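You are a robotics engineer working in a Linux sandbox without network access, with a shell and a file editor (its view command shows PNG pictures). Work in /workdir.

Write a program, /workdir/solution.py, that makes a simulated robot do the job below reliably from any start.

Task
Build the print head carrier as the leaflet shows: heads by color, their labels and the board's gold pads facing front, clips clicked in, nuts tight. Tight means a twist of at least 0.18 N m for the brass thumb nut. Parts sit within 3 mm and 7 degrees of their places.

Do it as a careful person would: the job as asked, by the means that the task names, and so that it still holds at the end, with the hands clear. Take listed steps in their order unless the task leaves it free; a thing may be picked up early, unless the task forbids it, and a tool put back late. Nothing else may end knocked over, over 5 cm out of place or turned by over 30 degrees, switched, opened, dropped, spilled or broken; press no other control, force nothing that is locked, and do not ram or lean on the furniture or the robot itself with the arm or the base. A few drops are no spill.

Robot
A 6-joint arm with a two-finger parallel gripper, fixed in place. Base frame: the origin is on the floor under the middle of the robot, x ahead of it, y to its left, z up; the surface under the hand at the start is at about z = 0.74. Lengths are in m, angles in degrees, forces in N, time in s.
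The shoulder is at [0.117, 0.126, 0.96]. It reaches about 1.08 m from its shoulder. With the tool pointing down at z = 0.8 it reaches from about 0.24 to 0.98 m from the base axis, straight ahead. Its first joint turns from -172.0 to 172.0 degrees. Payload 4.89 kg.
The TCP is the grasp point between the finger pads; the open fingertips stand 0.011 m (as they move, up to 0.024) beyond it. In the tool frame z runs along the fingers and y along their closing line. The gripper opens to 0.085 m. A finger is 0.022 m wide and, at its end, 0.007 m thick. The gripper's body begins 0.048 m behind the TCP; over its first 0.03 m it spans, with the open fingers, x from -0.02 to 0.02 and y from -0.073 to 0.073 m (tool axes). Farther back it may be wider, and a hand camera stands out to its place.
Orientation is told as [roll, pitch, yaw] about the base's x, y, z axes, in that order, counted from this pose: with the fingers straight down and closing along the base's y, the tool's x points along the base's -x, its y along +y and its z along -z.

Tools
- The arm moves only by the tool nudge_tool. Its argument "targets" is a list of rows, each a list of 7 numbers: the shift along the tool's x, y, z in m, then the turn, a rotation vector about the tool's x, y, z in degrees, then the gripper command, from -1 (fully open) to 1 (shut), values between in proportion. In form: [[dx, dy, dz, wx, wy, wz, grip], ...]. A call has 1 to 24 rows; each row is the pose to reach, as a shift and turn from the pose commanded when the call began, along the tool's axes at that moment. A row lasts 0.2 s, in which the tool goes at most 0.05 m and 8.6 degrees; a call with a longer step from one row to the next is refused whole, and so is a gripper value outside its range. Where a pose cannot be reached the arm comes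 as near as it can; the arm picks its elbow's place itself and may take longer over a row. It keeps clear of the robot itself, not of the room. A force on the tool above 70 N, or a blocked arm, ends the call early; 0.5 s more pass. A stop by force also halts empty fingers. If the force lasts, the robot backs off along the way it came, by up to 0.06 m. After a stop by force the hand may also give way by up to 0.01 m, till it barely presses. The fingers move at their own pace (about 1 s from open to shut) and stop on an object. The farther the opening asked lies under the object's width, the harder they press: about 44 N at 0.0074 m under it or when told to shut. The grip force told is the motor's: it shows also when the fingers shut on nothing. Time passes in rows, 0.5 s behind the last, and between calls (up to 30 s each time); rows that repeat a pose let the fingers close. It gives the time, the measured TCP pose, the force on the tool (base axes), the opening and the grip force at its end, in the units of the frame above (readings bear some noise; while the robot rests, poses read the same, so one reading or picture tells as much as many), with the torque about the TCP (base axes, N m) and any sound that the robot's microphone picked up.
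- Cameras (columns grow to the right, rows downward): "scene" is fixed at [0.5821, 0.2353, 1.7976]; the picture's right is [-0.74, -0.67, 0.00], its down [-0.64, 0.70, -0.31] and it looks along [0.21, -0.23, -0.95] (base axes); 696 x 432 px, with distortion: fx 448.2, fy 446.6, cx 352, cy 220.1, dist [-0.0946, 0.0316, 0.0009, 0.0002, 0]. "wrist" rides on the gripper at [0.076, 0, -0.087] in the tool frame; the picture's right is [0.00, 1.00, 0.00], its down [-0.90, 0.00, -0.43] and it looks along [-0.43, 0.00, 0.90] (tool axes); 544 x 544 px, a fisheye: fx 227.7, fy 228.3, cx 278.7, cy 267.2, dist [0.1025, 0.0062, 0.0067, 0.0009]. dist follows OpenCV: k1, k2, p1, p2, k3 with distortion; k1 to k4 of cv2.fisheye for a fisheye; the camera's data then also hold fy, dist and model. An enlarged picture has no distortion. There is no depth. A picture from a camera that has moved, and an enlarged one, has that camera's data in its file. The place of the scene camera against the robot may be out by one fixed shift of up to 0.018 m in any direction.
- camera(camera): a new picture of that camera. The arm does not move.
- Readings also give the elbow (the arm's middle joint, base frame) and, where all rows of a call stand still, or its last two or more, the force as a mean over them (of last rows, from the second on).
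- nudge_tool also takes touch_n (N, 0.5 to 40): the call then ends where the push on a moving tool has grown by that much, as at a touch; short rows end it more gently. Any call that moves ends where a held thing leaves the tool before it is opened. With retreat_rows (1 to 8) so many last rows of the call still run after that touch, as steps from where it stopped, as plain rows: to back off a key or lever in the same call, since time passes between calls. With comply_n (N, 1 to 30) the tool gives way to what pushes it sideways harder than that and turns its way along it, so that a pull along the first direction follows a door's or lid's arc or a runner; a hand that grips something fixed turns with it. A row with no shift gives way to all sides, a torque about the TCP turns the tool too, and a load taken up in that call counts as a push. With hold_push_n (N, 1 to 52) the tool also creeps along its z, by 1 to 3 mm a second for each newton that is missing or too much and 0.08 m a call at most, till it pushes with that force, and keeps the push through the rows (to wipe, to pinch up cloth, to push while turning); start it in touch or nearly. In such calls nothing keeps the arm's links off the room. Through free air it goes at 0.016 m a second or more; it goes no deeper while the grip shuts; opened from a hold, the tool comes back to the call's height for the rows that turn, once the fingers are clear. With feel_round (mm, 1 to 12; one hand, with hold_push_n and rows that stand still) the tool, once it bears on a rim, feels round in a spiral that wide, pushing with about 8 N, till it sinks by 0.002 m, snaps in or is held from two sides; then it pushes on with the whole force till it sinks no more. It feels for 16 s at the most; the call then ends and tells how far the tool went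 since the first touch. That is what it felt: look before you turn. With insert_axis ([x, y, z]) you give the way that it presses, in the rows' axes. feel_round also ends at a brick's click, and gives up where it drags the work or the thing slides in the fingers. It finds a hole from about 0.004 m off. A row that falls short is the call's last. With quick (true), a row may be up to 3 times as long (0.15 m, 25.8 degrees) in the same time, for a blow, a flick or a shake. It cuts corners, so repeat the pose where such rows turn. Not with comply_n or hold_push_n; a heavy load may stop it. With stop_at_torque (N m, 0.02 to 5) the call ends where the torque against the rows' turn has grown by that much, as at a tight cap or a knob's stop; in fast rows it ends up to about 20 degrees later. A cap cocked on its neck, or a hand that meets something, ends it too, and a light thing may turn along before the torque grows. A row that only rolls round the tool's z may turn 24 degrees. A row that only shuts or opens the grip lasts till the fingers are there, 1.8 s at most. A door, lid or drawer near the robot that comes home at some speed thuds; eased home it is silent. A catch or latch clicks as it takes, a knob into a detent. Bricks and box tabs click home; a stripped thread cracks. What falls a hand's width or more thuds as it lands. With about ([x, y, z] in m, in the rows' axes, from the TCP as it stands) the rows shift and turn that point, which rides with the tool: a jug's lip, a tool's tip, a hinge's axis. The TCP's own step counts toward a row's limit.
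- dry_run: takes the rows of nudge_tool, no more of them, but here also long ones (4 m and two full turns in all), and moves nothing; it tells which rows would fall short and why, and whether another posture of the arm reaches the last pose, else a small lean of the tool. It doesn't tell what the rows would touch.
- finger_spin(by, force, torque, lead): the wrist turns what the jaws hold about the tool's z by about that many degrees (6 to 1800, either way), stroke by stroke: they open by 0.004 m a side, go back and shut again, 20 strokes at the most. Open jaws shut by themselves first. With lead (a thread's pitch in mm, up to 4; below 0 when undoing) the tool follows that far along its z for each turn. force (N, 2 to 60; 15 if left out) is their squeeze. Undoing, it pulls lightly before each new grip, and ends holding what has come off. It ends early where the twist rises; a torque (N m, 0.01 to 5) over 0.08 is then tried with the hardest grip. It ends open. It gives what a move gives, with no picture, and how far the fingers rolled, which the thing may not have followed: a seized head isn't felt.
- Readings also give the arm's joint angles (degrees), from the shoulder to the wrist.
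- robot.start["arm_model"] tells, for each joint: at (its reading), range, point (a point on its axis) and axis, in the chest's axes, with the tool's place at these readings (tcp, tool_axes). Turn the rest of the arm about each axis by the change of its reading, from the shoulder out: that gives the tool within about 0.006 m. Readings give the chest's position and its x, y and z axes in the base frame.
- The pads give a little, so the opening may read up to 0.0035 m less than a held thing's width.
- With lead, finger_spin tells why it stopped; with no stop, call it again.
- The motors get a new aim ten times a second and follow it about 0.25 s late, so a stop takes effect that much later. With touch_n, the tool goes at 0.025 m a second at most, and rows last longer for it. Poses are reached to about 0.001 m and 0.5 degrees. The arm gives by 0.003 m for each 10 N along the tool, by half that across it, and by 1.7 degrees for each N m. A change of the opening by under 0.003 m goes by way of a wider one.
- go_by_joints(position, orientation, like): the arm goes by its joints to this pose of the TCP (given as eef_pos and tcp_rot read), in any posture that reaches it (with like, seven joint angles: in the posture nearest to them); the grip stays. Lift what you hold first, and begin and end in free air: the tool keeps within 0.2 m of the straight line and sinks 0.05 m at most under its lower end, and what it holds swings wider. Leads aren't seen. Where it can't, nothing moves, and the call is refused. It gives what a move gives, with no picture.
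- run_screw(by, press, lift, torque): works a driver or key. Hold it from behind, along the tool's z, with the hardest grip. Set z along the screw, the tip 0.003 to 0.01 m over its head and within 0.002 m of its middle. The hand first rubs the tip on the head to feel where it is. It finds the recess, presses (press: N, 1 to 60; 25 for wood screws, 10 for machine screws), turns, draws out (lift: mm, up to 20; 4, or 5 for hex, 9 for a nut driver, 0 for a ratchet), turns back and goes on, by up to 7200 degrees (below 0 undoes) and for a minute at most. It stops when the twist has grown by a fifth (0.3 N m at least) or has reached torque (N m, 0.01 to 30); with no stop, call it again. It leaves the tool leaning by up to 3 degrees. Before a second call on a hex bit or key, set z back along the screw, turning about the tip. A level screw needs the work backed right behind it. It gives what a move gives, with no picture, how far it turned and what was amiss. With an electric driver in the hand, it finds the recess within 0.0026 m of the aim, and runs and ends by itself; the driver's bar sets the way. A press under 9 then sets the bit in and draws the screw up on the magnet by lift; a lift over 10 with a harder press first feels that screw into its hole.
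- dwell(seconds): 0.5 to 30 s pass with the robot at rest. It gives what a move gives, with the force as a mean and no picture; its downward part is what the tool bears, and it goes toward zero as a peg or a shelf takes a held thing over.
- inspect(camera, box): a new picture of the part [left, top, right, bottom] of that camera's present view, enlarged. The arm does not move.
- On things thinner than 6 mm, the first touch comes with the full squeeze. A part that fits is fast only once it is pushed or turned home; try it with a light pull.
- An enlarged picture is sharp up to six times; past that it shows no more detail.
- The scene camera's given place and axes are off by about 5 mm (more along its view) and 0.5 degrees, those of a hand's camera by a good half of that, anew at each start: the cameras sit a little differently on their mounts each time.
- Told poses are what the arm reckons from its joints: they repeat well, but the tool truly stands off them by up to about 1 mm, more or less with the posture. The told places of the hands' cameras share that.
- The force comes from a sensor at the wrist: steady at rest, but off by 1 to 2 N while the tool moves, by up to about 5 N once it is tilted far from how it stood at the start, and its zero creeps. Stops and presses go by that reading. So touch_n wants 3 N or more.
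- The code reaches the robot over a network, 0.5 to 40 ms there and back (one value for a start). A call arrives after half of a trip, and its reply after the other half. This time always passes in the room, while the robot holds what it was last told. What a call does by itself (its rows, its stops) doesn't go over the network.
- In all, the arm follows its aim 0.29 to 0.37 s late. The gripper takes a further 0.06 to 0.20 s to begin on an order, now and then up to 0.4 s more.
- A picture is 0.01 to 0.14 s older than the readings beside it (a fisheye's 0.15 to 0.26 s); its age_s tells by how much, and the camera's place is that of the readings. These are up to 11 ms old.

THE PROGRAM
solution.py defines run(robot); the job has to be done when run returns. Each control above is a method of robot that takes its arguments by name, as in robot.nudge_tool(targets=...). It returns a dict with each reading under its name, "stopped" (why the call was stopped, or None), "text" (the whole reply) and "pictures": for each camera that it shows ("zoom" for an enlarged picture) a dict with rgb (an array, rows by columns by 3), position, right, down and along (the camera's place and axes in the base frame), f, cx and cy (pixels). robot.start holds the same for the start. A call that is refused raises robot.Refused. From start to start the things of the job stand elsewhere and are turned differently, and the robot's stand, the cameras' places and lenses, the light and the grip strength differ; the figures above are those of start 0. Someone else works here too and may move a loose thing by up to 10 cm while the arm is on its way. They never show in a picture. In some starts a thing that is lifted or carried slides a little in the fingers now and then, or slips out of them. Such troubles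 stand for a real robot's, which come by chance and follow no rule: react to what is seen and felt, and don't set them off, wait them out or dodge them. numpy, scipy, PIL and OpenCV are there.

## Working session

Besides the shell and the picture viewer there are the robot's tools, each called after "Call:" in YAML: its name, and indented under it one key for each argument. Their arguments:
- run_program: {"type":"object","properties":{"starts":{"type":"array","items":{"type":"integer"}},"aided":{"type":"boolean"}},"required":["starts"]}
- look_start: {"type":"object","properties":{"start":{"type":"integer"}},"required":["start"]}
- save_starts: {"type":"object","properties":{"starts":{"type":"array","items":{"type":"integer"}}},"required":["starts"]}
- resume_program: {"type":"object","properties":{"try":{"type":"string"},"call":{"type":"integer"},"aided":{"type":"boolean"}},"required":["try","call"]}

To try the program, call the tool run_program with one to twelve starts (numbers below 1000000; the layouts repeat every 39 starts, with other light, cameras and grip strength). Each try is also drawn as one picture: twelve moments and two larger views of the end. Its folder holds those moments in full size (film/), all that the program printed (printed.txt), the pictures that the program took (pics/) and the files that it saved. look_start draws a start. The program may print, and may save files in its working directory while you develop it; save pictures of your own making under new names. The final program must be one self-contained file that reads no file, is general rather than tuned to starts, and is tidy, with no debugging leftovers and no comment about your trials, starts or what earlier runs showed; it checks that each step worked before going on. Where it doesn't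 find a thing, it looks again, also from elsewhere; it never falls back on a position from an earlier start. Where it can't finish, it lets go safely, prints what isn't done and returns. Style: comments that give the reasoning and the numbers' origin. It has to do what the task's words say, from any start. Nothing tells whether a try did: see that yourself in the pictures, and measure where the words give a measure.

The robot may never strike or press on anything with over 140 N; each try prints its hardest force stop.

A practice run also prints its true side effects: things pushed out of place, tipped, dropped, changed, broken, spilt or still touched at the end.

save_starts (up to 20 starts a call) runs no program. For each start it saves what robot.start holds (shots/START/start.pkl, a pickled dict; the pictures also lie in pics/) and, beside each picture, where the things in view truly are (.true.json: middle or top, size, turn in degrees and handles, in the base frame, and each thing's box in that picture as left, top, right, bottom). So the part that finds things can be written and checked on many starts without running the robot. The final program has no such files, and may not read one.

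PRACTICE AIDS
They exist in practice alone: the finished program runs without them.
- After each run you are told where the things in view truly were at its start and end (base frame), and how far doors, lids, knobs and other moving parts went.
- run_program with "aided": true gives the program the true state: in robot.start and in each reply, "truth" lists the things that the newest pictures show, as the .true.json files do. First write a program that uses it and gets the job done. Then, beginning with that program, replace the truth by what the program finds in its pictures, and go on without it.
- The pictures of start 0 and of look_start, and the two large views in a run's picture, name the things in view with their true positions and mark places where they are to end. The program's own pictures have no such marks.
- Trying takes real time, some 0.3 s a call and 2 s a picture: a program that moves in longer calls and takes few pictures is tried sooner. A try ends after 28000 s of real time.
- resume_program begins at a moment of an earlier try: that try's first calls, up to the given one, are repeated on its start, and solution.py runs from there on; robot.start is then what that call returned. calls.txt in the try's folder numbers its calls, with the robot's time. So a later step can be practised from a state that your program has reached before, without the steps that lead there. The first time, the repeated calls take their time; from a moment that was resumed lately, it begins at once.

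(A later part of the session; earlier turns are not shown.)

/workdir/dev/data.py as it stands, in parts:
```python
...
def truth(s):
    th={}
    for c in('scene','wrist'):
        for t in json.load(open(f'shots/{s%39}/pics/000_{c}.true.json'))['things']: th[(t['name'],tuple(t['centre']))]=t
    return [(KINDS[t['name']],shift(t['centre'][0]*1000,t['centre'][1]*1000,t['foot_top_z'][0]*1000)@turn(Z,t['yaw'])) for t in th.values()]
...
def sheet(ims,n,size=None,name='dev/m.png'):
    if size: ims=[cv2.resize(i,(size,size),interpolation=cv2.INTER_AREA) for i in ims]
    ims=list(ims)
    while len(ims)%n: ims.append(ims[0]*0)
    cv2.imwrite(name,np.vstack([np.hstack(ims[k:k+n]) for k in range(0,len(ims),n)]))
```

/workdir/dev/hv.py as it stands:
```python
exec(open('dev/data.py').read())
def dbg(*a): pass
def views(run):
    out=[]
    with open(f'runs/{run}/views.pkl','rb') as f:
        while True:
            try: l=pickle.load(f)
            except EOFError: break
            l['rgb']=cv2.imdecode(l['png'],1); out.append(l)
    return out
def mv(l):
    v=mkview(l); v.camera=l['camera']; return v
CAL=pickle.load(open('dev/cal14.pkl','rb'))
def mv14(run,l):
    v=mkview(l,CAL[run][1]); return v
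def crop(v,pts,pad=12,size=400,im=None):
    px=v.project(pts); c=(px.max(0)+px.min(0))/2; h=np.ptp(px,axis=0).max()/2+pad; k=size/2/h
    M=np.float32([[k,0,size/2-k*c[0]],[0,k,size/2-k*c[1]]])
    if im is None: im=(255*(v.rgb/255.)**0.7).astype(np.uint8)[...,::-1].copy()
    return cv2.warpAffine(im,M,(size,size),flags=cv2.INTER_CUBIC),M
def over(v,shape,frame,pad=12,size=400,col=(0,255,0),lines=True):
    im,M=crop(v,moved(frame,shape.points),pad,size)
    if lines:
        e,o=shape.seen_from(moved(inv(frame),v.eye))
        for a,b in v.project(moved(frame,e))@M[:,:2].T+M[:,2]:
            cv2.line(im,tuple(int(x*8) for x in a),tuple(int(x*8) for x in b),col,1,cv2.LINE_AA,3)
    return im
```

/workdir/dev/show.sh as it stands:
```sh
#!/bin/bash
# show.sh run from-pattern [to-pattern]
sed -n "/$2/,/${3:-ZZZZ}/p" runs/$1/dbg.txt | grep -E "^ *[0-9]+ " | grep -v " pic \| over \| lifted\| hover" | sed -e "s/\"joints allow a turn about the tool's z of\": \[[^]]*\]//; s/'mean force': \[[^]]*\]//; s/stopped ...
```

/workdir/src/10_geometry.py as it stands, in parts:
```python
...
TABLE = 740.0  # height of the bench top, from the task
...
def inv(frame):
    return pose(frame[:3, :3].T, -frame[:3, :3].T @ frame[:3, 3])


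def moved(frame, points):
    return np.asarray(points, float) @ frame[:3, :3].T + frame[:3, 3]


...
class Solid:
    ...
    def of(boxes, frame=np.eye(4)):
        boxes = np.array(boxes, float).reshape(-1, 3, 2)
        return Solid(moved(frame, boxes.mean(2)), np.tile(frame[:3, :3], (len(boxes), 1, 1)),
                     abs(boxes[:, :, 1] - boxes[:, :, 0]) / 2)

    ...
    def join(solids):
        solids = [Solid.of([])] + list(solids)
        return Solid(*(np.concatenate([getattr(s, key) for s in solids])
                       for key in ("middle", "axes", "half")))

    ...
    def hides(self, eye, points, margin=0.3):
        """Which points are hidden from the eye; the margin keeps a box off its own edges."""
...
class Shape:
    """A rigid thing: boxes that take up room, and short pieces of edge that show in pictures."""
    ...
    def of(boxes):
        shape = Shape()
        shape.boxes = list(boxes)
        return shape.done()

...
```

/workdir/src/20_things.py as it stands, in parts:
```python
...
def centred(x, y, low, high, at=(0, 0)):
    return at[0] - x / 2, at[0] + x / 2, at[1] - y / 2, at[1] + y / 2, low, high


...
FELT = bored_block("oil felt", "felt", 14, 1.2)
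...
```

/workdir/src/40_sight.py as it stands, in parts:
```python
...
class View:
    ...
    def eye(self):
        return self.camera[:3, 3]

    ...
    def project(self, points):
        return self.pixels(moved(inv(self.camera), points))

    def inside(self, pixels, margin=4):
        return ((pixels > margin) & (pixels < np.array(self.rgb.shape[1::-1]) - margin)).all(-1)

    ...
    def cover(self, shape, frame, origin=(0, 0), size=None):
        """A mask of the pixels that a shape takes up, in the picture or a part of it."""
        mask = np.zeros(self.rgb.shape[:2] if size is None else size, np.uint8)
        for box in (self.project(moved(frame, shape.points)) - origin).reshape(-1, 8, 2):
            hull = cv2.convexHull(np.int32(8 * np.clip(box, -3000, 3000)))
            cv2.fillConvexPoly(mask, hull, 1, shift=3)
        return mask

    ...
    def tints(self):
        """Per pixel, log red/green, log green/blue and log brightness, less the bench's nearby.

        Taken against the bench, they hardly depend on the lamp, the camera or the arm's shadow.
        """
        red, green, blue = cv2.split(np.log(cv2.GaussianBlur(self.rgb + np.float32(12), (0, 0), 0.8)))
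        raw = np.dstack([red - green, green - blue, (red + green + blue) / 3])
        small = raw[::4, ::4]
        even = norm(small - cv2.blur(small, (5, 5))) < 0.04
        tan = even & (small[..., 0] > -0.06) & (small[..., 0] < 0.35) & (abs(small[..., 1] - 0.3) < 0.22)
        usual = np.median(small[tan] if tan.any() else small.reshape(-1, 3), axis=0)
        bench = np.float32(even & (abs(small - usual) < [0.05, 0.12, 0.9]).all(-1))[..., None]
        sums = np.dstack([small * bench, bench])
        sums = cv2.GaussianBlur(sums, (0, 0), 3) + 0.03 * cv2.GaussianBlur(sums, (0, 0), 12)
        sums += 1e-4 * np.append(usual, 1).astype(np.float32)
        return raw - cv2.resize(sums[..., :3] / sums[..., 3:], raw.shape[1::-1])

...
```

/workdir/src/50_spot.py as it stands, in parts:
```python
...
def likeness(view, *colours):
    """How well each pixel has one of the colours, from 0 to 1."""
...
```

Call:
run_program:
  starts: [15,8,16,4,10,13,14,17,18,19]
  aided: true

```text
start 15: the program ran to its end; ended at 1171 s after 410 calls; force stops 0; side effects: none; picture: runs/021_start15/film.png
truly, at the start (base frame, m): rod bearing middle [0.69, 0.044, 0.75], turned 18.0 degrees; rod bearing middle [0.727, 0.385, 0.75], turned 58.0 degrees; oil felt middle [0.71, 0.121, 0.75], turned 3.0 degrees; bearing cover middle [1.022, 0.063, 0.749], turned -102.0 degrees; contact board middle [1.02, 0.321, 0.769], turned -77.0 degrees; brass thumb nut middle [0.856, 0.328, 0.748], turned -177.0 degrees; brass thumb nut middle [0.818, 0.399, 0.748], turned -75.0 degrees; encoder fork middle [0.846, 0.26, 0.753], turned 70.0 degrees; line sensor middle [0.987, -0.087, 0.754], turned -104.0 degrees; cable clamp middle [0.841, -0.229, 0.752], turned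 -77.0 degrees; belt anchor middle [1.045, -0.124, 0.751], turned -98.0 degrees; black print head middle [0.89, -0.095, 0.772], turned 60.0 degrees; cyan print head middle [0.749, -0.125, 0.772], turned -113.0 degrees; magenta print head middle [0.676, -0.202, 0.772], turned -132.0 degrees; yellow print head middle [0.741, -0.276, 0.772], turned -78.0 degrees; latch bar middle [0.885, -0.385, 0.747], turned 144.0 degrees
truly, at the end (base frame, m): bearing cover middle [0.884, 0.064, 0.793], turned 90.0 degrees; contact board middle [0.851, 0.065, 0.787], turned -90.0 degrees; brass thumb nut middle [0.883, 0.011, 0.798], turned -160.0 degrees; brass thumb nut middle [0.883, 0.119, 0.798], turned 98.0 degrees; encoder fork middle [0.851, 0.151, 0.778], turned 90.0 degrees; line sensor middle [0.807, 0.151, 0.778], turned -90.0 degrees; cable clamp middle [0.845, -0.021, 0.776], turned 90.0 degrees; belt anchor middle [0.923, 0.065, 0.775], turned -90.0 degrees; black print head middle [0.825, 0.101, 0.796], turned -90.0 degrees; cyan print head middle [0.825, 0.077, 0.796], turned -90.0 degrees; magenta print head middle [0.825, 0.053, 0.796], turned -90.0 degrees; yellow print head middle [0.825, 0.029, 0.796], turned -90.0 degrees; latch bar middle [0.825, 0.065, 0.836], turned 90.0 degrees

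start 8: the program ran to its end; ended at 1161 s after 411 calls; force stops 0; side effects: none; picture: runs/021_start8/film.png
truly, at the start (base frame, m): rod bearing middle [0.682, 0.354, 0.75], turned 178.0 degrees; rod bearing middle [0.86, 0.447, 0.75], turned 149.0 degrees; oil felt middle [0.678, 0.173, 0.75], turned 130.0 degrees; bearing cover middle [0.852, 0.33, 0.749], turned -167.0 degrees; contact board middle [0.955, 0.426, 0.769], turned -72.0 degrees; brass thumb nut middle [0.813, 0.565, 0.748], turned 64.0 degrees; brass thumb nut middle [0.788, 0.405, 0.748], turned -102.0 degrees; encoder fork middle [0.607, 0.127, 0.753], turned 95.0 degrees; line sensor middle [0.801, -0.223, 0.754], turned 176.0 degrees; cable clamp middle [0.862, -0.083, 0.752], turned 177.0 degrees; belt anchor middle [0.973, 0.074, 0.751], turned 124.0 degrees; black print head middle [0.737, -0.005, 0.772], turned -80.0 degrees; cyan print head middle [0.808, -0.077, 0.772], turned -88.0 degrees; magenta print head middle [0.792, -0.138, 0.772], turned -127.0 degrees; yellow print head middle [0.728, -0.136, 0.772], turned -127.0 degrees; latch bar middle [0.63, -0.016, 0.747], turned -28.0 degrees
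truly, at the end (base frame, m): bearing cover middle [0.833, 0.165, 0.793], turned -90.0 degrees; contact board middle [0.801, 0.165, 0.787], turned -90.0 degrees; brass thumb nut middle [0.833, 0.219, 0.798], turned -121.0 degrees; brass thumb nut middle [0.833, 0.111, 0.798], turned 156.0 degrees; encoder fork middle [0.801, 0.251, 0.778], turned 90.0 degrees; line sensor middle [0.757, 0.251, 0.778], turned -180.0 degrees; cable clamp middle [0.795, 0.079, 0.776], turned 90.0 degrees; belt anchor middle [0.873, 0.165, 0.775], turned 89.0 degrees; black print head middle [0.775, 0.201, 0.796], turned -90.0 degrees; cyan print head middle [0.775, 0.177, 0.796], turned -90.0 degrees; magenta print head middle [0.775, 0.153, 0.796], turned -90.0 degrees; yellow print head middle [0.775, 0.129, 0.796], turned -90.0 degrees; latch bar middle [0.775, 0.165, 0.836], turned -90.0 degrees

start 16: the program ran to its end; ended at 1283 s after 468 calls; force stops 0; side effects: none; picture: runs/021_start16/film.png
truly, at the start (base frame, m): rod bearing middle [0.866, 0.291, 0.75], turned -170.0 degrees; rod bearing middle [0.993, 0.184, 0.75], turned 51.0 degrees; oil felt middle [0.738, 0.132, 0.75], turned 75.0 degrees; bearing cover middle [0.719, 0.441, 0.749], turned -98.0 degrees; contact board middle [1.004, 0.263, 0.769], turned -80.0 degrees; brass thumb nut middle [0.847, 0.528, 0.748], turned -159.0 degrees; brass thumb nut middle [0.824, 0.419, 0.748], turned -84.0 degrees; encoder fork middle [0.8, -0.196, 0.753], turned -141.0 degrees; line sensor middle [0.727, -0.08, 0.754], turned 142.0 degrees; cable clamp middle [0.739, -0.025, 0.752], turned 161.0 degrees; belt anchor middle [0.609, -0.223, 0.751], turned -124.0 degrees; black print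 head middle [0.668, 0.05, 0.772], turned 177.0 degrees; cyan print head middle [0.778, -0.072, 0.772], turned -97.0 degrees; magenta print head middle [0.811, -0.122, 0.772], turned -120.0 degrees; yellow print head middle [0.78, -0.277, 0.772], turned -107.0 degrees; latch bar middle [1.013, 0.082, 0.747], turned -84.0 degrees
truly, at the end (base frame, m): rod bearing middle [0.883, 0.143, 0.774], turned -90.0 degrees; rod bearing middle [0.883, 0.086, 0.774], turned -90.0 degrees; oil felt middle [0.883, 0.115, 0.774], turned -90.0 degrees; bearing cover middle [0.884, 0.114, 0.793], turned 90.0 degrees; contact board middle [0.852, 0.115, 0.787], turned -90.0 degrees; brass thumb nut middle [0.883, 0.061, 0.798], turned 86.0 degrees; brass thumb nut middle [0.883, 0.169, 0.798], turned -166.0 degrees; encoder fork middle [0.851, 0.201, 0.778], turned -90.0 degrees; line sensor middle [0.807, 0.201, 0.778], turned -180.0 degrees; cable clamp middle [0.845, 0.029, 0.776], turned 90.0 degrees; belt anchor middle [0.923, 0.115, 0.775], turned 90.0 degrees; black print head middle [0.825, 0.151, 0.796], turned -90.0 degrees; cyan print head middle [0.825, 0.127, 0.796], turned -90.0 degrees; magenta print head middle [0.825, 0.103, 0.796], turned -90.0 degrees; yellow print head middle [0.825, 0.079, 0.796], turned -90.0 degrees; latch bar middle [0.825, 0.115, 0.836], turned -90.0 degrees

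start 4: the program ran to its end; ended at 1202 s after 416 calls; force stops 0; side effects: none; picture: runs/021_start4/film.png
truly, at the start (base frame, m): rod bearing middle [0.625, 0.493, 0.75], turned 110.0 degrees; rod bearing middle [0.741, 0.302, 0.75], turned 127.0 degrees; oil felt middle [0.8, 0.332, 0.75], turned 13.0 degrees; bearing cover middle [0.613, 0.237, 0.749], turned 73.0 degrees; contact board middle [0.909, 0.304, 0.769], turned -75.0 degrees; brass thumb nut middle [0.842, 0.346, 0.748], turned -76.0 degrees; brass thumb nut middle [0.756, 0.486, 0.748], turned -115.0 degrees; encoder fork middle [0.577, 0.079, 0.753], turned -71.0 degrees; line sensor middle [0.813, -0.044, 0.754], turned -15.0 degrees; cable clamp middle [0.699, -0.335, 0.752], turned -93.0 degrees; belt anchor middle [0.952, -0.068, 0.751], turned 134.0 degrees; black print head middle [0.64, 0.036, 0.772], turned -110.0 degrees; cyan print head middle [0.832, -0.099, 0.772], turned -69.0 degrees; magenta print head middle [0.661, -0.166, 0.772], turned -84.0 degrees; yellow print head middle [0.818, -0.23, 0.772], turned 61.0 degrees; latch bar middle [1.023, -0.238, 0.747], turned -162.0 degrees
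truly, at the end (base frame, m): bearing cover middle [0.833, 0.114, 0.793], turned -90.0 degrees; contact board middle [0.802, 0.115, 0.787], turned -90.0 degrees; brass thumb nut middle [0.833, 0.061, 0.798], turned 31.0 degrees; brass thumb nut middle [0.833, 0.169, 0.798], turned -143.0 degrees; encoder fork middle [0.801, 0.201, 0.778], turned -90.0 degrees; line sensor middle [0.757, 0.201, 0.778], turned 0.0 degrees; cable clamp middle [0.795, 0.029, 0.776], turned 90.0 degrees; belt anchor middle [0.873, 0.115, 0.775], turned -90.0 degrees; black print head middle [0.775, 0.151, 0.796], turned -90.0 degrees; cyan print head middle [0.775, 0.127, 0.796], turned -90.0 degrees; magenta print head middle [0.775, 0.103, 0.796], turned -90.0 degrees; yellow print head middle [0.775, 0.079, 0.796], turned -90.0 degrees; latch bar middle [0.775, 0.115, 0.836], turned -90.0 degrees
Trying again: the rod bearing slipped out of the fingers.
Trying again: the fingers missed the brass thumb nut.

start 10: the program ran to its end; ended at 1163 s after 415 calls; force stops 0; side effects: none; picture: runs/021_start10/film.png
truly, at the start (base frame, m): rod bearing middle [0.604, 0.304, 0.75], turned 70.0 degrees; rod bearing middle [0.618, 0.087, 0.75], turned -84.0 degrees; oil felt middle [0.678, 0.375, 0.75], turned -18.0 degrees; bearing cover middle [0.783, 0.536, 0.749], turned 177.0 degrees; contact board middle [0.848, 0.306, 0.769], turned -117.0 degrees; brass thumb nut middle [0.647, 0.439, 0.748], turned -119.0 degrees; brass thumb nut middle [0.844, 0.484, 0.748], turned -42.0 degrees; encoder fork middle [0.788, -0.046, 0.753], turned -25.0 degrees; line sensor middle [0.737, -0.043, 0.754], turned 16.0 degrees; cable clamp middle [0.719, -0.246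, 0.752], turned 106.0 degrees; belt anchor middle [0.773, -0.15, 0.751], turned -104.0 degrees; black print head middle [0.66, 0.023, 0.772], turned -121.0 degrees; cyan print head middle [0.833, -0.135, 0.772], turned 90.0 degrees; magenta print head middle [0.725, -0.1, 0.772], turned -135.0 degrees; yellow print head middle [0.626, -0.251, 0.772], turned -71.0 degrees; latch bar middle [0.868, -0.371, 0.747], turned 56.0 degrees
truly, at the end (base frame, m): rod bearing middle [0.833, 0.087, 0.774], turned -90.0 degrees; rod bearing middle [0.833, 0.143, 0.774], turned -90.0 degrees; oil felt middle [0.833, 0.115, 0.774], turned 90.0 degrees; bearing cover middle [0.834, 0.114, 0.793], turned -90.0 degrees; contact board middle [0.802, 0.115, 0.787], turned -90.0 degrees; brass thumb nut middle [0.833, 0.169, 0.798], turned -159.0 degrees; brass thumb nut middle [0.833, 0.061, 0.798], turned -168.0 degrees; encoder fork middle [0.801, 0.201, 0.778], turned 90.0 degrees; line sensor middle [0.757, 0.201, 0.778], turned 180.0 degrees; cable clamp middle [0.795, 0.029, 0.776], turned 90.0 degrees; belt anchor middle [0.873, 0.115, 0.775], turned 90.0 degrees; black print head middle [0.775, 0.151, 0.796], turned -89.0 degrees; cyan print head middle [0.775, 0.127, 0.796], turned -90.0 degrees; magenta print head middle [0.775, 0.103, 0.796], turned -90.0 degrees; yellow print head middle [0.775, 0.079, 0.796], turned -90.0 degrees; latch bar middle [0.775, 0.115, 0.836], turned -90.0 degrees

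start 13: the program ran to its end; ended at 1369 s after 478 calls; force stops 0; side effects: none; picture: runs/021_start13/film.png
truly, at the start (base frame, m): rod bearing middle [0.737, 0.172, 0.75], turned -164.0 degrees; rod bearing middle [0.93, 0.424, 0.75], turned 31.0 degrees; oil felt middle [0.717, 0.53, 0.75], turned 128.0 degrees; bearing cover middle [0.744, 0.364, 0.749], turned 80.0 degrees; contact board middle [0.836, 0.359, 0.769], turned -68.0 degrees; brass thumb nut middle [0.712, 0.473, 0.748], turned -117.0 degrees; brass thumb nut middle [0.77, 0.509, 0.748], turned -73.0 degrees; encoder fork middle [0.765, -0.089, 0.753], turned -111.0 degrees; line sensor middle [0.718, -0.232, 0.754], turned -74.0 degrees; cable clamp middle [0.815, -0.061, 0.752], turned -15.0 degrees; belt anchor middle [0.603, -0.084, 0.751], turned -114.0 degrees; black print head middle [0.87, -0.077, 0.772], turned 91.0 degrees; cyan print head middle [0.71, -0.113, 0.772], turned -110.0 degrees; magenta print head middle [0.683, -0.159, 0.772], turned -85.0 degrees; yellow print head middle [0.863, -0.201, 0.772], turned -105.0 degrees; latch bar middle [0.968, -0.094, 0.747], turned 41.0 degrees
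truly, at the end (base frame, m): rod bearing middle [0.883, 0.143, 0.774], turned -90.0 degrees; rod bearing middle [0.883, 0.086, 0.774], turned -90.0 degrees; oil felt middle [0.883, 0.115, 0.774], turned -90.0 degrees; bearing cover middle [0.884, 0.114, 0.793], turned -90.0 degrees; contact board middle [0.852, 0.114, 0.787], turned -90.0 degrees; brass thumb nut middle [0.883, 0.169, 0.798], turned 173.0 degrees; brass thumb nut middle [0.883, 0.061, 0.798], turned -37.0 degrees; encoder fork middle [0.851, 0.201, 0.778], turned -90.0 degrees; line sensor middle [0.807, 0.201, 0.778], turned -90.0 degrees; cable clamp middle [0.845, 0.029, 0.776], turned -90.0 degrees; belt anchor middle [0.923, 0.115, 0.775], turned 89.0 degrees; black print head middle [0.825, 0.151, 0.796], turned -90.0 degrees; cyan print head middle [0.825, 0.127, 0.796], turned -90.0 degrees; magenta print head middle [0.825, 0.103, 0.796], turned -90.0 degrees; yellow print head middle [0.825, 0.079, 0.796], turned -90.0 degrees; latch bar middle [0.825, 0.115, 0.836], turned -90.0 degrees
Trying again: the brass thumb nut slipped out of the fingers.
Trying again: the brass thumb nut slipped out of the fingers.
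Trying again: the belt anchor slipped out of the fingers.

start 14: the program ran to its end; ended at 1278 s after 458 calls; force stops 0; side effects: none; picture: runs/021_start14/film.png
truly, at the start (base frame, m): rod bearing middle [0.621, 0.458, 0.75], turned 139.0 degrees; rod bearing middle [0.939, 0.174, 0.75], turned 82.0 degrees; oil felt middle [0.885, 0.434, 0.75], turned -156.0 degrees; bearing cover middle [0.951, 0.288, 0.749], turned 91.0 degrees; contact board middle [0.807, 0.399, 0.769], turned -103.0 degrees; brass thumb nut middle [0.835, 0.531, 0.748], turned -81.0 degrees; brass thumb nut middle [0.896, 0.355, 0.748], turned -63.0 degrees; encoder fork middle [0.866, -0.035, 0.753], turned 164.0 degrees; line sensor middle [0.966, 0.137, 0.754], turned -164.0 degrees; cable clamp middle [0.846, -0.082, 0.752], turned -124.0 degrees; belt anchor middle [0.8, -0.323, 0.751], turned 72.0 degrees; black print head middle [0.678, 0.055, 0.772], turned 142.0 degrees; cyan print head middle [0.692, -0.024, 0.772], turned -90.0 degrees; magenta print head middle [0.854, -0.173, 0.772], turned -121.0 degrees; yellow print head middle [0.772, -0.166, 0.772], turned -94.0 degrees; latch bar middle [0.731, -0.224, 0.747], turned 6.0 degrees
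truly, at the end (base frame, m): rod bearing middle [0.833, 0.143, 0.774], turned 90.0 degrees; rod bearing middle [0.833, 0.087, 0.774], turned -90.0 degrees; oil felt middle [0.833, 0.115, 0.774], turned 90.0 degrees; bearing cover middle [0.834, 0.114, 0.793], turned 90.0 degrees; contact board middle [0.802, 0.115, 0.787], turned -90.0 degrees; brass thumb nut middle [0.833, 0.061, 0.798], turned 19.0 degrees; brass thumb nut middle [0.833, 0.169, 0.798], turned 79.0 degrees; encoder fork middle [0.801, 0.201, 0.778], turned -90.0 degrees; line sensor middle [0.757, 0.201, 0.778], turned -90.0 degrees; cable clamp middle [0.795, 0.029, 0.776], turned 90.0 degrees; belt anchor middle [0.873, 0.115, 0.775], turned -90.0 degrees; black print head middle [0.775, 0.151, 0.796], turned -90.0 degrees; cyan print head middle [0.775, 0.127, 0.796], turned -90.0 degrees; magenta print head middle [0.775, 0.103, 0.796], turned -90.0 degrees; yellow print head middle [0.775, 0.079, 0.796], turned -90.0 degrees; latch bar middle [0.775, 0.115, 0.836], turned -90.0 degrees
Trying again: the black print head slipped out of the fingers.

start 17: the program ran to its end; ended at 984 s after 313 calls; force stops 0; side effects: none; picture: runs/021_start17/film.png
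truly, at the start (base frame, m): rod bearing middle [0.875, 0.271, 0.75], turned -110.0 degrees; rod bearing middle [0.657, 0.578, 0.75], turned -99.0 degrees; oil felt middle [0.614, 0.469, 0.75], turned 5.0 degrees; bearing cover middle [0.879, 0.39, 0.749], turned 109.0 degrees; contact board middle [0.756, 0.411, 0.769], turned -92.0 degrees; brass thumb nut middle [0.571, 0.521, 0.748], turned -115.0 degrees; brass thumb nut middle [0.794, 0.502, 0.748], turned -127.0 degrees; encoder fork middle [0.571, 0.139, 0.753], turned 168.0 degrees; line sensor middle [0.684, -0.234, 0.754], turned -126.0 degrees; cable clamp middle [0.704, 0.004, 0.752], turned -4.0 degrees; belt anchor middle [0.782, -0.175, 0.751], turned 10.0 degrees; black print head middle [0.809, -0.013, 0.772], turned -92.0 degrees; cyan print head middle [0.596, -0.021, 0.772], turned -55.0 degrees; magenta print head middle [0.598, -0.115, 0.772], turned -65.0 degrees; yellow print head middle [0.674, -0.188, 0.772], turned -101.0 degrees; latch bar middle [0.889, 0.065, 0.747], turned 82.0 degrees
truly, at the end (base frame, m): bearing cover middle [0.783, 0.164, 0.793], turned 90.0 degrees; contact board middle [0.531, 0.266, 0.741], turned -91.0 degrees; brass thumb nut middle [0.783, 0.219, 0.798], turned 39.0 degrees; brass thumb nut middle [0.783, 0.111, 0.798], turned -69.0 degrees; encoder fork middle [0.751, 0.251, 0.778], turned 90.0 degrees; line sensor middle [0.707, 0.251, 0.778], turned 90.0 degrees; cable clamp middle [0.745, 0.079, 0.776], turned -90.0 degrees; belt anchor middle [0.823, 0.165, 0.775], turned 90.0 degrees; black print head middle [0.809, -0.013, 0.772], turned -92.0 degrees; cyan print head middle [0.596, -0.021, 0.772], turned -55.0 degrees; magenta print head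 middle [0.598, -0.115, 0.772], turned -65.0 degrees; yellow print head middle [0.674, -0.188, 0.772], turned -101.0 degrees; latch bar middle [0.889, 0.065, 0.747], turned 82.0 degrees; slotted block middle [0.756, 0.411, 0.749], turned -92.0 degrees
Trying again: the bearing cover slipped out of the fingers.
Trying again: the contact board slipped out of the fingers.
Trying again: no way was found to take the contact board.
Trying again: no way was found to take the contact board.
Trying again: no way was found to take the contact board.
Trying again: no way was found to take the contact board.
Trying again: no way was found to take the contact board.
Trying again: no way was found to take the contact board.
Trying again: no way was found to take the contact board.
Stopped: the contact board couldn't be fitted. Not done: contact board, black print head, cyan print head, magenta print head, yellow print head, latch bar.

start 18: the program ran to its end; ended at 372 s after 164 calls; force stops 0; side effects: none; picture: runs/021_start18/film.png
truly, at the start (base frame, m): rod bearing middle [0.86, 0.342, 0.75], turned -138.0 degrees; rod bearing middle [0.788, 0.406, 0.75], turned 25.0 degrees; oil felt middle [0.756, 0.307, 0.75], turned -30.0 degrees; bearing cover middle [0.648, 0.463, 0.749], turned -19.0 degrees; contact board middle [0.955, 0.246, 0.769], turned -113.0 degrees; brass thumb nut middle [0.856, 0.407, 0.748], turned 67.0 degrees; brass thumb nut middle [0.78, 0.477, 0.748], turned 154.0 degrees; encoder fork middle [0.986, 0.059, 0.753], turned -22.0 degrees; line sensor middle [0.97, 0.172, 0.754], turned -86.0 degrees; cable clamp middle [0.58, -0.247, 0.752], turned -86.0 degrees; belt anchor middle [0.849, -0.262, 0.751], turned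 38.0 degrees; black print head middle [0.851, -0.077, 0.772], turned -136.0 degrees; cyan print head middle [0.815, -0.144, 0.772], turned 59.0 degrees; magenta print head middle [0.726, -0.087, 0.772], turned 83.0 degrees; yellow print head middle [0.708, -0.183, 0.772], turned -111.0 degrees; latch bar middle [0.583, 0.111, 0.747], turned 14.0 degrees
truly, at the end (base frame, m): rod bearing middle [0.831, 0.09, 0.78], turned -98.0 degrees; rod bearing middle [0.833, 0.143, 0.774], turned 90.0 degrees; oil felt middle [0.833, 0.115, 0.774], turned 90.0 degrees; bearing cover middle [0.648, 0.463, 0.749], turned -19.0 degrees; contact board middle [0.955, 0.246, 0.769], turned -113.0 degrees; brass thumb nut middle [0.856, 0.407, 0.748], turned 67.0 degrees; brass thumb nut middle [0.78, 0.477, 0.748], turned 154.0 degrees; encoder fork middle [0.986, 0.059, 0.753], turned -22.0 degrees; line sensor middle [0.97, 0.172, 0.754], turned -86.0 degrees; cable clamp middle [0.58, -0.247, 0.752], turned -86.0 degrees; belt anchor middle [0.849, -0.262, 0.751], turned 38.0 degrees; black print head middle [0.851, -0.077, 0.772], turned -136.0 degrees; cyan print head middle [0.815, -0.144, 0.772], turned 59.0 degrees; magenta print head middle [0.726, -0.087, 0.772], turned 83.0 degrees; yellow print head middle [0.708, -0.183, 0.772], turned -111.0 degrees; latch bar middle [0.583, 0.111, 0.747], turned 14.0 degrees
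Trying again: the rod bearing slipped out of the fingers.
Stopped: the rod bearing wasn't found. Not done: rod bearing, bearing cover, brass thumb nut, brass thumb nut, belt anchor, cable clamp, line sensor, encoder fork, contact board, black print head, cyan print head, magenta print head, yellow print head, latch bar.

start 19: the program ran to its end; ended at 257 s after 112 calls; force stops 0; side effects: none; picture: runs/021_start19/film.png
truly, at the start (base frame, m): rod bearing middle [0.85, 0.177, 0.75], turned -49.0 degrees; rod bearing middle [0.492, 0.187, 0.75], turned 83.0 degrees; oil felt middle [0.588, 0.129, 0.75], turned 24.0 degrees; bearing cover middle [0.659, 0.211, 0.749], turned 6.0 degrees; contact board middle [0.725, 0.321, 0.769], turned -72.0 degrees; brass thumb nut middle [0.632, 0.305, 0.748], turned -45.0 degrees; brass thumb nut middle [0.8, 0.334, 0.748], turned -53.0 degrees; encoder fork middle [0.748, -0.104, 0.753], turned 175.0 degrees; line sensor middle [0.768, -0.204, 0.754], turned 1.0 degrees; cable clamp middle [0.87, 0.127, 0.752], turned -38.0 degrees; belt anchor middle [0.802, -0.153, 0.751], turned 32.0 degrees; black print head middle [0.581, -0.063, 0.772], turned -112.0 degrees; cyan print head middle [0.673, -0.107, 0.772], turned -180.0 degrees; magenta print head middle [0.57, -0.224, 0.772], turned -166.0 degrees; yellow print head middle [0.691, -0.156, 0.772], turned -92.0 degrees; latch bar middle [0.715, -0.289, 0.747], turned 57.0 degrees
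truly, at the end (base frame, m): rod bearing middle [0.85, 0.177, 0.75], turned -49.0 degrees; rod bearing middle [0.733, 0.093, 0.774], turned -90.0 degrees; oil felt middle [0.588, 0.129, 0.75], turned 24.0 degrees; bearing cover middle [0.659, 0.211, 0.749], turned 6.0 degrees; contact board middle [0.725, 0.321, 0.769], turned -72.0 degrees; brass thumb nut middle [0.632, 0.305, 0.748], turned -45.0 degrees; brass thumb nut middle [0.8, 0.334, 0.748], turned -53.0 degrees; encoder fork middle [0.748, -0.104, 0.753], turned 175.0 degrees; line sensor middle [0.768, -0.204, 0.754], turned 1.0 degrees; cable clamp middle [0.87, 0.127, 0.752], turned -38.0 degrees; belt anchor middle [0.802, -0.153, 0.751], turned 32.0 degrees; black print head middle [0.581, -0.063, 0.772], turned -112.0 degrees; cyan print head middle [0.673, -0.107, 0.772], turned -180.0 degrees; magenta print head middle [0.57, -0.224, 0.772], turned -166.0 degrees; yellow print head middle [0.691, -0.156, 0.772], turned -92.0 degrees; latch bar middle [0.715, -0.289, 0.747], turned 57.0 degrees
Stopped: the oil felt wasn't found. Not done: oil felt, rod bearing, bearing cover, brass thumb nut, brass thumb nut, belt anchor, cable clamp, line sensor, encoder fork, contact board, black print head, cyan print head, magenta print head, yellow print head, latch bar.
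```

```bash
cd /workdir; dev/show.sh 021_start19 "===== oil" | head -30; grep -n "survey\|calibrate" runs/021_start19/dbg.txt | head -4| cut -c1-200; echo; dev/show.sh 021_start18 "===== oil" | sed -n 10,40p; grep -h -B3 LOST runs/021_*/dbg.txt | cut -c1-150
```

```text
 222 ===== oil felt 108.20
 252 bias [-0.96 -0.11 -0.53] [-0.56 -0. -0.17]
 275 survey missing [oil felt]
 388 survey missing [oil felt]
 406 bias [-0.55 0.01 -0.38] [-0.55 -0.02 -0.17]
 498 survey missing []
 522 examine oil felt []
 527 bias [-0.48 -0.34 -0.15] [-0.53 -0.03 -0.16]
1:  32 calibrate [-1.39 1.35 0.21 0.6 1.49 0.99 0.06 0.12 -0.07] 0.77 [[-0.12 0.05 -0.01 -0.02 0.06 0.04]
6: 151 survey missing [oil felt]
24: 275 survey missing [oil felt]
25: 388 survey missing [oil felt]

 238 down 0 -1.3 off [ 0.39 -0.75 7.95] F [ 0.9 -0.1 0.4] [0.10 -0.01 -0.02] 19.80 TOUCH7 
 241 down 0 1.3 off [0.28 1.15 8.55] F [-0.4 -0.5 -0.1] [0.06 0.01 -0.01] 19.80 TOUCH7 
 245 down 1.5 0 off [1.74 0.25 9.15] F [ 0.4 -0.6 0.1] [0.08 0.02 -0.02] 19.80 TOUCH7 
 248 down -1.5 0 off [-1.1 0.52 8.05] F [ 0.2 -1.3 0.1] [0.04 -0.07 -0.02] 19.80 TOUCH8 
 256 in hand B [-0.04 -0.03 0.07 0.01 -0.02 -0.02] 0.99
 265 seat [ 0.14 -0.09 -0.07] 0.13 
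 270 down 0 0 off [0.22 0.37 0.08] F [ 0.1 -0.4 0.6] [0.05 -0.04 -0.02] 19.80 TOUCH16 
 275 ===== rod bearing 179.80
 280 examine rod bearing [[0.94 0 [ -0.13 -0.11 0. 179.6 0. ]]]
 280 oriented [[0 0.94 0.50] [0 0.61 0.19]]
 280 direct 2.22 34.00
 289 gripped 20.00 19.80 26.90 [-0.03 -0.25 0.13 0.2 0.1 0.02]
 291 bias [0.32 0.45 0.1 ] [ 0.25 0.43 -0.01]
 291 in hand A [ 0.2 0.03 -0.04 0. 0.11 -0.01] 1.00
 303 in hand B [-0.08 0.03 0.03 -0.03 -0.06 0.03] 1.00
 305 travel stopped stopped in row 9: the held thing left the tool; the commanded pose is now the measured one [833.16 86.92 892.17]
 307 LOST rod bearing [833.16 86.92 892.27] 
 310 SETBACK the rod bearing slipped out of the fingers
 319 examine rod bearing []
 355 bias [ 0.01 0.37 -0.21] [ 0.27 0.41 -0.03]
 422 survey missing [rod bearing]
 460 bias [ 0.3 0.3 -0.17] [ 0.3 0.42 -0.04]
 507 survey missing [rod bearing]
 543 bias [ 0.26 0.51 -0.39] [ 0.3 0.43 -0.04]
 586 survey missing [rod bearing]
 391  pic 36 A
 391 in hand A [-0.66 0.38 0.02 0.01 0.01 0. ] 0.61
 398 travel stopped stopped in row 13: the held thing left the tool; the commanded pose is now the measured one [757.77 256.1 888.17]
 400 LOST brass thumb nut [757.37 256.5 887.97] thud
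--
 434 gripped 25.60 25.30 30.90 [-0.45 0. 0.4 0. -0.1 0.03]
 436  pic 39 A
 436 in hand A [-0.41 0.37 0.01 0. 0.02 0. ] 0.66
 440 LOST brass thumb nut [771.38 509.3 888.29] thudthud
--
1043  pic 61 A
1044 in hand A [-0.65 0.44 -0.09 0. -0.01 -0.31] 0.89
1050 travel stopped stopped in row 13: the held thing left the tool; the commanded pose is now the measured one [665.5 17.88 893.79]
1051 LOST belt anchor [665.2 17.58 893.29] thud
--
1128  pic 74 A
1128 in hand A [-0.94 0.03 0.37 -0.03 0.03 0.24] 1.00
1136 travel stopped stopped in row 21: the held thing left the tool; the commanded pose is now the measured one [775.36 269.93 928.34]
1138 LOST black print head [775.36 269.93 928.34] thud
--
 336  pic 31 A
 336 in hand A [0.07 0. 0.5 0.03 0.13 0.01] 1.00
 345 travel stopped stopped in row 18: the held thing left the tool; the commanded pose is now the measured one [551.13 350.6 890.28]
 346 LOST bearing cover [551.23 351.1 889.78] thud
--
1078  pic 71 A
1078 in hand A [-0.64 -0.06 -0.07 0.01 -0.06 0.1 ] 0.93
1086 travel stopped stopped in row 19: the held thing left the tool; the commanded pose is now the measured one [570.91 221.43 925.59]
1087 LOST contact board [570.31 222.23 924.99] snapthud
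--
 302  pic 29 B
 303 in hand B [-0.08 0.03 0.03 -0.03 -0.06 0.03] 1.00
 305 travel stopped stopped in row 9: the held thing left the tool; the commanded pose is now the measured one [833.16 86.92 892.17]
 307 LOST rod bearing [833.16 86.92 892.27] 
--
 270  pic 26 A
 270 in hand A [ 0.03 0.1 -0.01 -0.02 0.03 0.01] 1.00
 276 travel stopped stopped in row 8: the held thing left the tool; the commanded pose is now the measured one [590.76 374.38 893. ]
 277 LOST rod bearing [590.76 375.88 892.7 ] thud
```

```bash
cd /workdir && cat > dev/t2.py <<'EOF'
exec(open('dev/hv.py').read())
L=views('021_start19'); ims=[]
P=np.array([588,129,750.])
for i,l in enumerate(L):
    if l['tag'].startswith(('survey','look oil')):
        v=mv(l); px=v.project(P)
        if v.inside(px,20) and len(ims)<12:
            t=v.tints[int(px[1])-2:int(px[1])+3,int(px[0])-2:int(px[0])+3].reshape(-1,3).mean(0)
            print(i,l['tag'],px,t,np.degrees(np.arctan2(t[1],t[0])),np.hypot(*t[:2]),v.rgb[int(px[1]),int(px[0])])
            ims+= [cv2.resize(v.rgb[...,::-1],(400,400)), cv2.resize(np.dstack([np.uint8(255*likeness(v,'felt'))]*3),(400,400))]
sheet(ims,4)
EOF
python3 dev/t2.py
```

```text
7 survey [505.64 361.16] [-0.    0.08 -0.  ] 93.30937 0.080853246 [198 186 151]
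8 survey [180.07 357.22] [-0.02  0.03  0.12] 127.43472 0.0379479 [203 192 162]
21 survey [504.37 361.04] [-0.01  0.07  0.01] 94.13521 0.073883854 [197 185 151]
22 survey [179.73 358.22] [-0.02  0.03  0.13] 129.9683 0.03620955 [210 199 168]
31 survey [244.49 435.06] [-0.02  0.03  0.1 ] 119.83513 0.03974845 [211 200 168]
34 survey [167.46  90.36] [-0.01  0.01  0.08] 138.91982 0.016820066 [197 185 149]
```

View /workdir/dev/m.png

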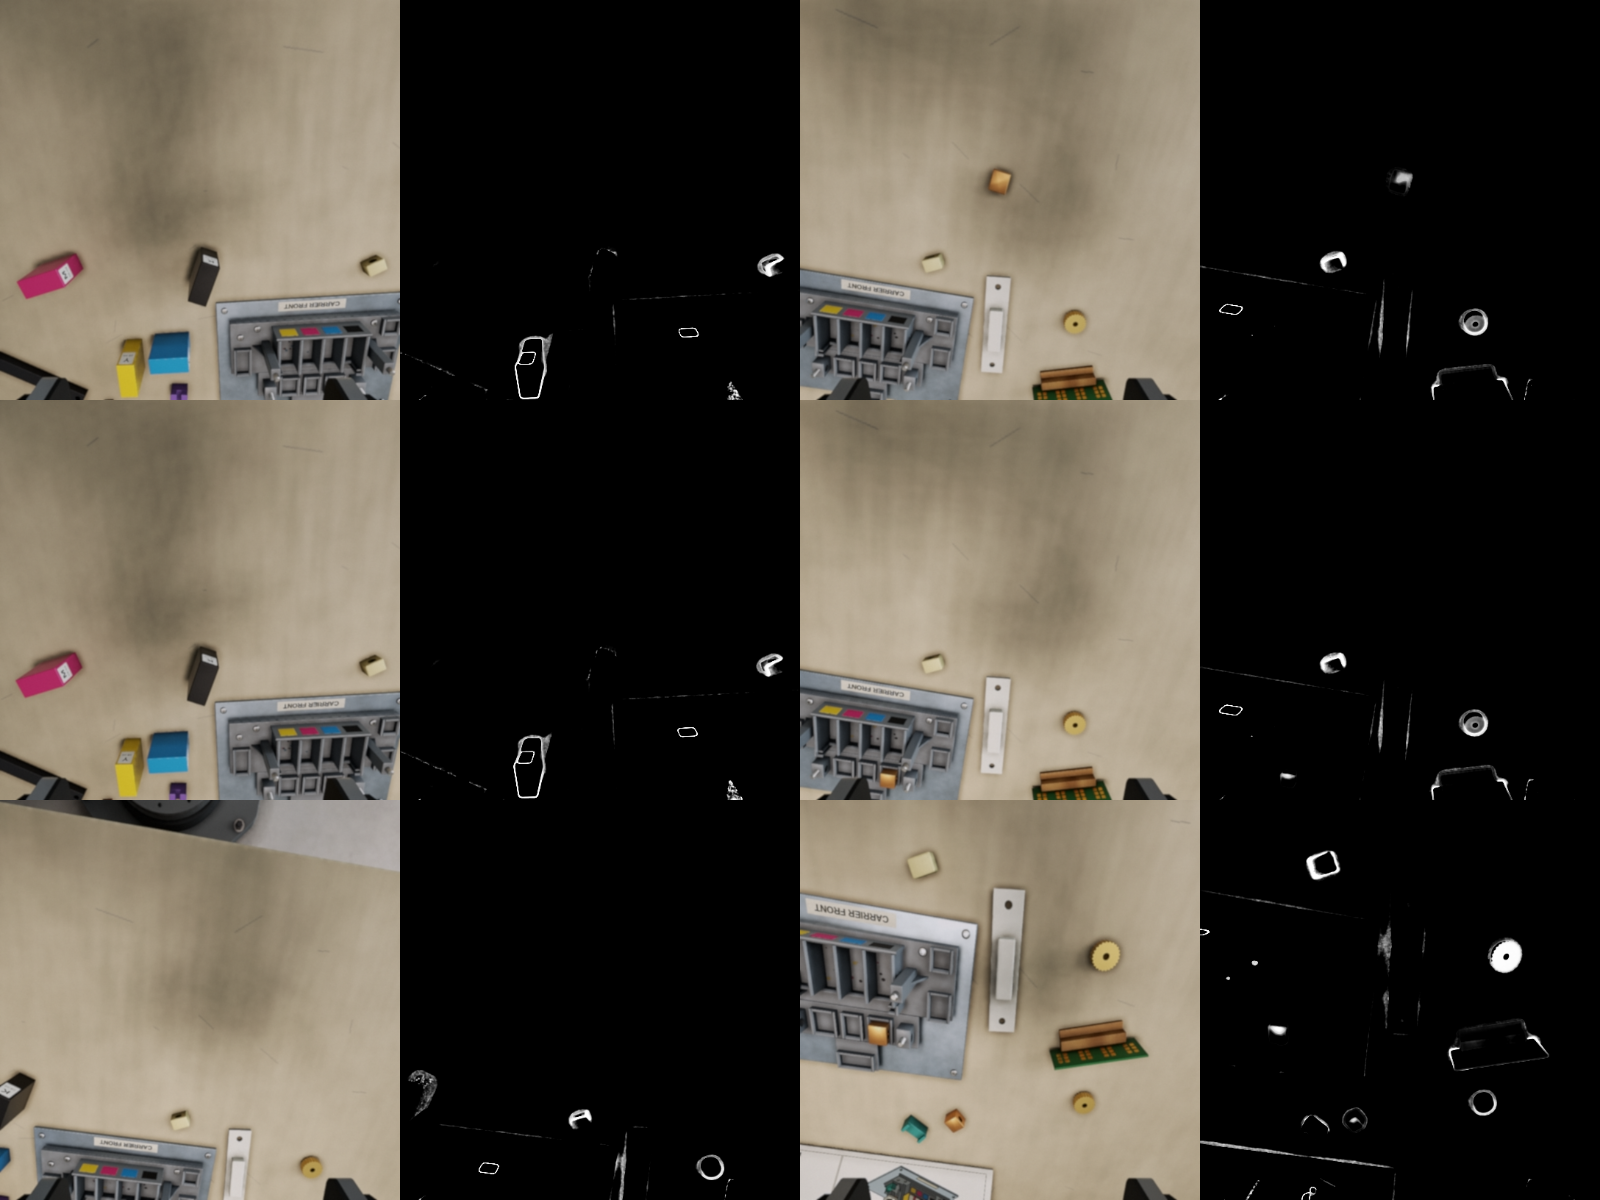

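```bash
cd /workdir && cat dev/b1.py | head -50; python3 - <<'EOF'
p='/workdir/src/40_sight.py'; s=open(p).read()
s=s.replace('''        bench = np.float32(even & (abs(small - usual) < [0.05, 0.12, 0.9]).all(-1))[..., None]
''','''        bench = np.float32(even & (abs(small - usual) < [0.05, 0.12, 0.9]).all(-1))
        # The felt has nearly the bench's colour, so patches of its size don't count as bench.
        width = 2 * int(3 * self.focal / (self.eye[2] - TABLE)) + 1
        bench = cv2.morphologyEx(bench, cv2.MORPH_OPEN, np.ones((width, width), np.uint8))[..., None]
''')
open(p,'w').write(s)
EOF
cat > dev/t3.py <<'EOF'
exec(open('dev/hv.py').read())
for r in sorted(glob.glob('runs/014_*')+glob.glob('runs/021_*')+glob.glob('runs/019_*11')):
    run=r[5:]; s=int(run.split('start')[1]); F=[f for k,f in truth(s) if k is FELT]
    if not F: print(run,'no truth'); continue
    F=F[0]; out=[]
    for i,l in enumerate(views(run)):
        if l['tag']=='A' and l['kind']==FELT.name: break
        if not l['tag'].startswith(('survey','look oil')): continue
        v=mv14(run,l) if run in CAL else mv(l); px=v.project(moved(F,[0,0,20]))
        if v.inside(px,20) and not v.hand.hides(np.zeros(3),moved(inv(v.camera)@F,[[0,0,20]]))[0]:
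            m=v.cover(Shape.of([centred(8,12,19.9,20)]),F)>0
            t=v.tints[m].mean(0); lk=likeness(v,'felt')[v.cover(FELT.shape,F)>0].mean()
            out.append(f"{l['tag'][0]} {np.degrees(np.arctan2(t[1],t[0])):3.0f}/{np.hypot(*t[:2]):.2f}/{t[2]:+.2f}:{lk:.2f}")
    print(run,' | '.join(out[:6]))
EOF
python3 dev/t3.py
```

```text
# close-up detection + orientation on the look views of run 014
exec(open('dev/hv.py').read())
ALL=len(sys.argv)>1
st={}
for r in sorted(glob.glob('runs/014_*')):
    run=r[5:]; s=int(run.split('start')[1]); T=truth(s); L=views(run); B=Bench(CAL[run][0])
    for i,l in enumerate(L):
        if not l['tag'].startswith('look'): continue
        k=KINDS[l['tag'][5:]]; v=mv14(run,l); rests=k.rests if ALL else k.rests[:1]
        t0=time.time(); c=spot_parts(v,k,rests,B.open_pixels(v))
        c=[p for p in c if p.merit>.3 and norm(v.project(p.middle)-272)<150]
        if not c: print(run,i,k.name,'none'); continue
        p=max(c,key=lambda p:p.merit); q,lead=p.oriented(v,rests)
        F=min((F for kk,F in T if kk is k),key=lambda F:norm(F[:2,3]-q.frame[:2,3]))
        e=q.frame[:2,3]-F[:2,3]; ang=min(apart(q.frame@turn(Z,y),F)[1] for y in k.turns)
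        if norm(e)>20: print(run,i,k.name,'moved',q.rest.tipped,round(q.merit,2),round(lead,2)); continue
        st.setdefault(k.name,[]).append([q.merit,lead,norm(e),ang,time.time()-t0])
        if norm(e)>2.6 or (ang>3 and k is not NUT) or lead<.3 or q.merit<.5 or q.rest.tipped: print(run,i,k.name,'err',e,round(ang,1),'merit',round(q.merit,2),'lead',round(lead,2),q.rest.tipped)
for k,a in st.items(): a=np.array(a); print(f'{k:20s}',len(a),'min',a.min(0)[:2],'med',np.median(a,0),'max',a.max(0)[2:4])
014_start0 s 119/0.07/+0.15:0.70 | s 117/0.07/+0.14:0.81 | s 112/0.10/+0.25:0.82 | l  98/0.16/+0.01:0.77
014_start1 s 108/0.05/+0.10:0.58 | s 109/0.07/+0.14:0.63 | l 104/0.09/+0.13:0.70
014_start10 s 110/0.11/+0.09:0.62 | s 103/0.10/+0.09:0.88 | l  94/0.16/+0.13:0.72
014_start11 s 108/0.10/+0.10:0.76 | l 116/0.09/+0.21:0.66
014_start12 s 119/0.06/+0.12:0.64 | s 116/0.06/+0.11:0.51 | l 124/0.07/+0.17:0.74
014_start2 s 132/0.06/+0.14:0.63 | s 119/0.06/+0.12:0.68 | l 111/0.08/+0.09:0.78
014_start3 s 112/0.07/+0.12:0.62 | s 110/0.07/+0.11:0.74 | s 101/0.14/+0.11:0.87 | l 102/0.10/+0.06:0.85 | l -27/0.01/-0.11:0.00
014_start4 s 121/0.05/+0.12:0.55 | s 121/0.05/+0.11:0.60 | s 115/0.08/+0.12:0.87 | s 112/0.12/+0.21:0.86 | l  98/0.15/+0.20:0.89
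014_start6 s 101/0.14/+0.10:0.96 | l 108/0.11/+0.12:0.92
014_start9 s 119/0.08/+0.18:0.83 | s 117/0.08/+0.17:0.78 | l 124/0.08/+0.20:0.81
019_start11 s 108/0.10/+0.10:0.76 | l 119/0.09/+0.22:0.63 | l 106/0.13/+0.15:0.72
021_start10 s 115/0.11/+0.10:0.62 | s 104/0.10/+0.09:0.89 | l  92/0.17/-0.03:0.76
021_start13 s 100/0.15/+0.16:0.87 | s  94/0.16/+0.16:0.92 | l  97/0.16/+0.09:0.83
021_start14 s 117/0.06/+0.12:0.69 | s 110/0.08/+0.12:0.77 | l 100/0.15/+0.09:0.88
021_start15 s 109/0.08/+0.09:0.68 | s 104/0.10/+0.07:0.91 | l 104/0.16/-0.23:0.81
021_start16 s 111/0.09/+0.11:0.72 | s 121/0.08/+0.15:0.85 | l  95/0.17/-0.01:0.88
021_start17 s 108/0.11/+0.13:0.68 | s 100/0.14/+0.12:0.78 | l  94/0.16/+0.14:0.76
021_start18 s 110/0.08/+0.14:0.81 | s  98/0.14/+0.19:0.98 | l  93/0.16/+0.13:0.82
021_start19 s 105/0.06/+0.08:0.58 | s 109/0.05/+0.09:0.64 | s 105/0.06/+0.08:0.56 | s 108/0.05/+0.09:0.62 | s 108/0.05/+0.09:0.59 | s 115/0.06/+0.13:0.59
021_start4 s 119/0.05/+0.11:0.53 | s 120/0.05/+0.11:0.57 | s 115/0.08/+0.12:0.87 | s 111/0.12/+0.21:0.83 | l  99/0.15/+0.23:0.89
021_start8 s 109/0.07/+0.10:0.61 | s 118/0.06/+0.13:0.70 | l  91/0.09/-0.02:0.58 | l  96/0.16/+0.04:0.78
```

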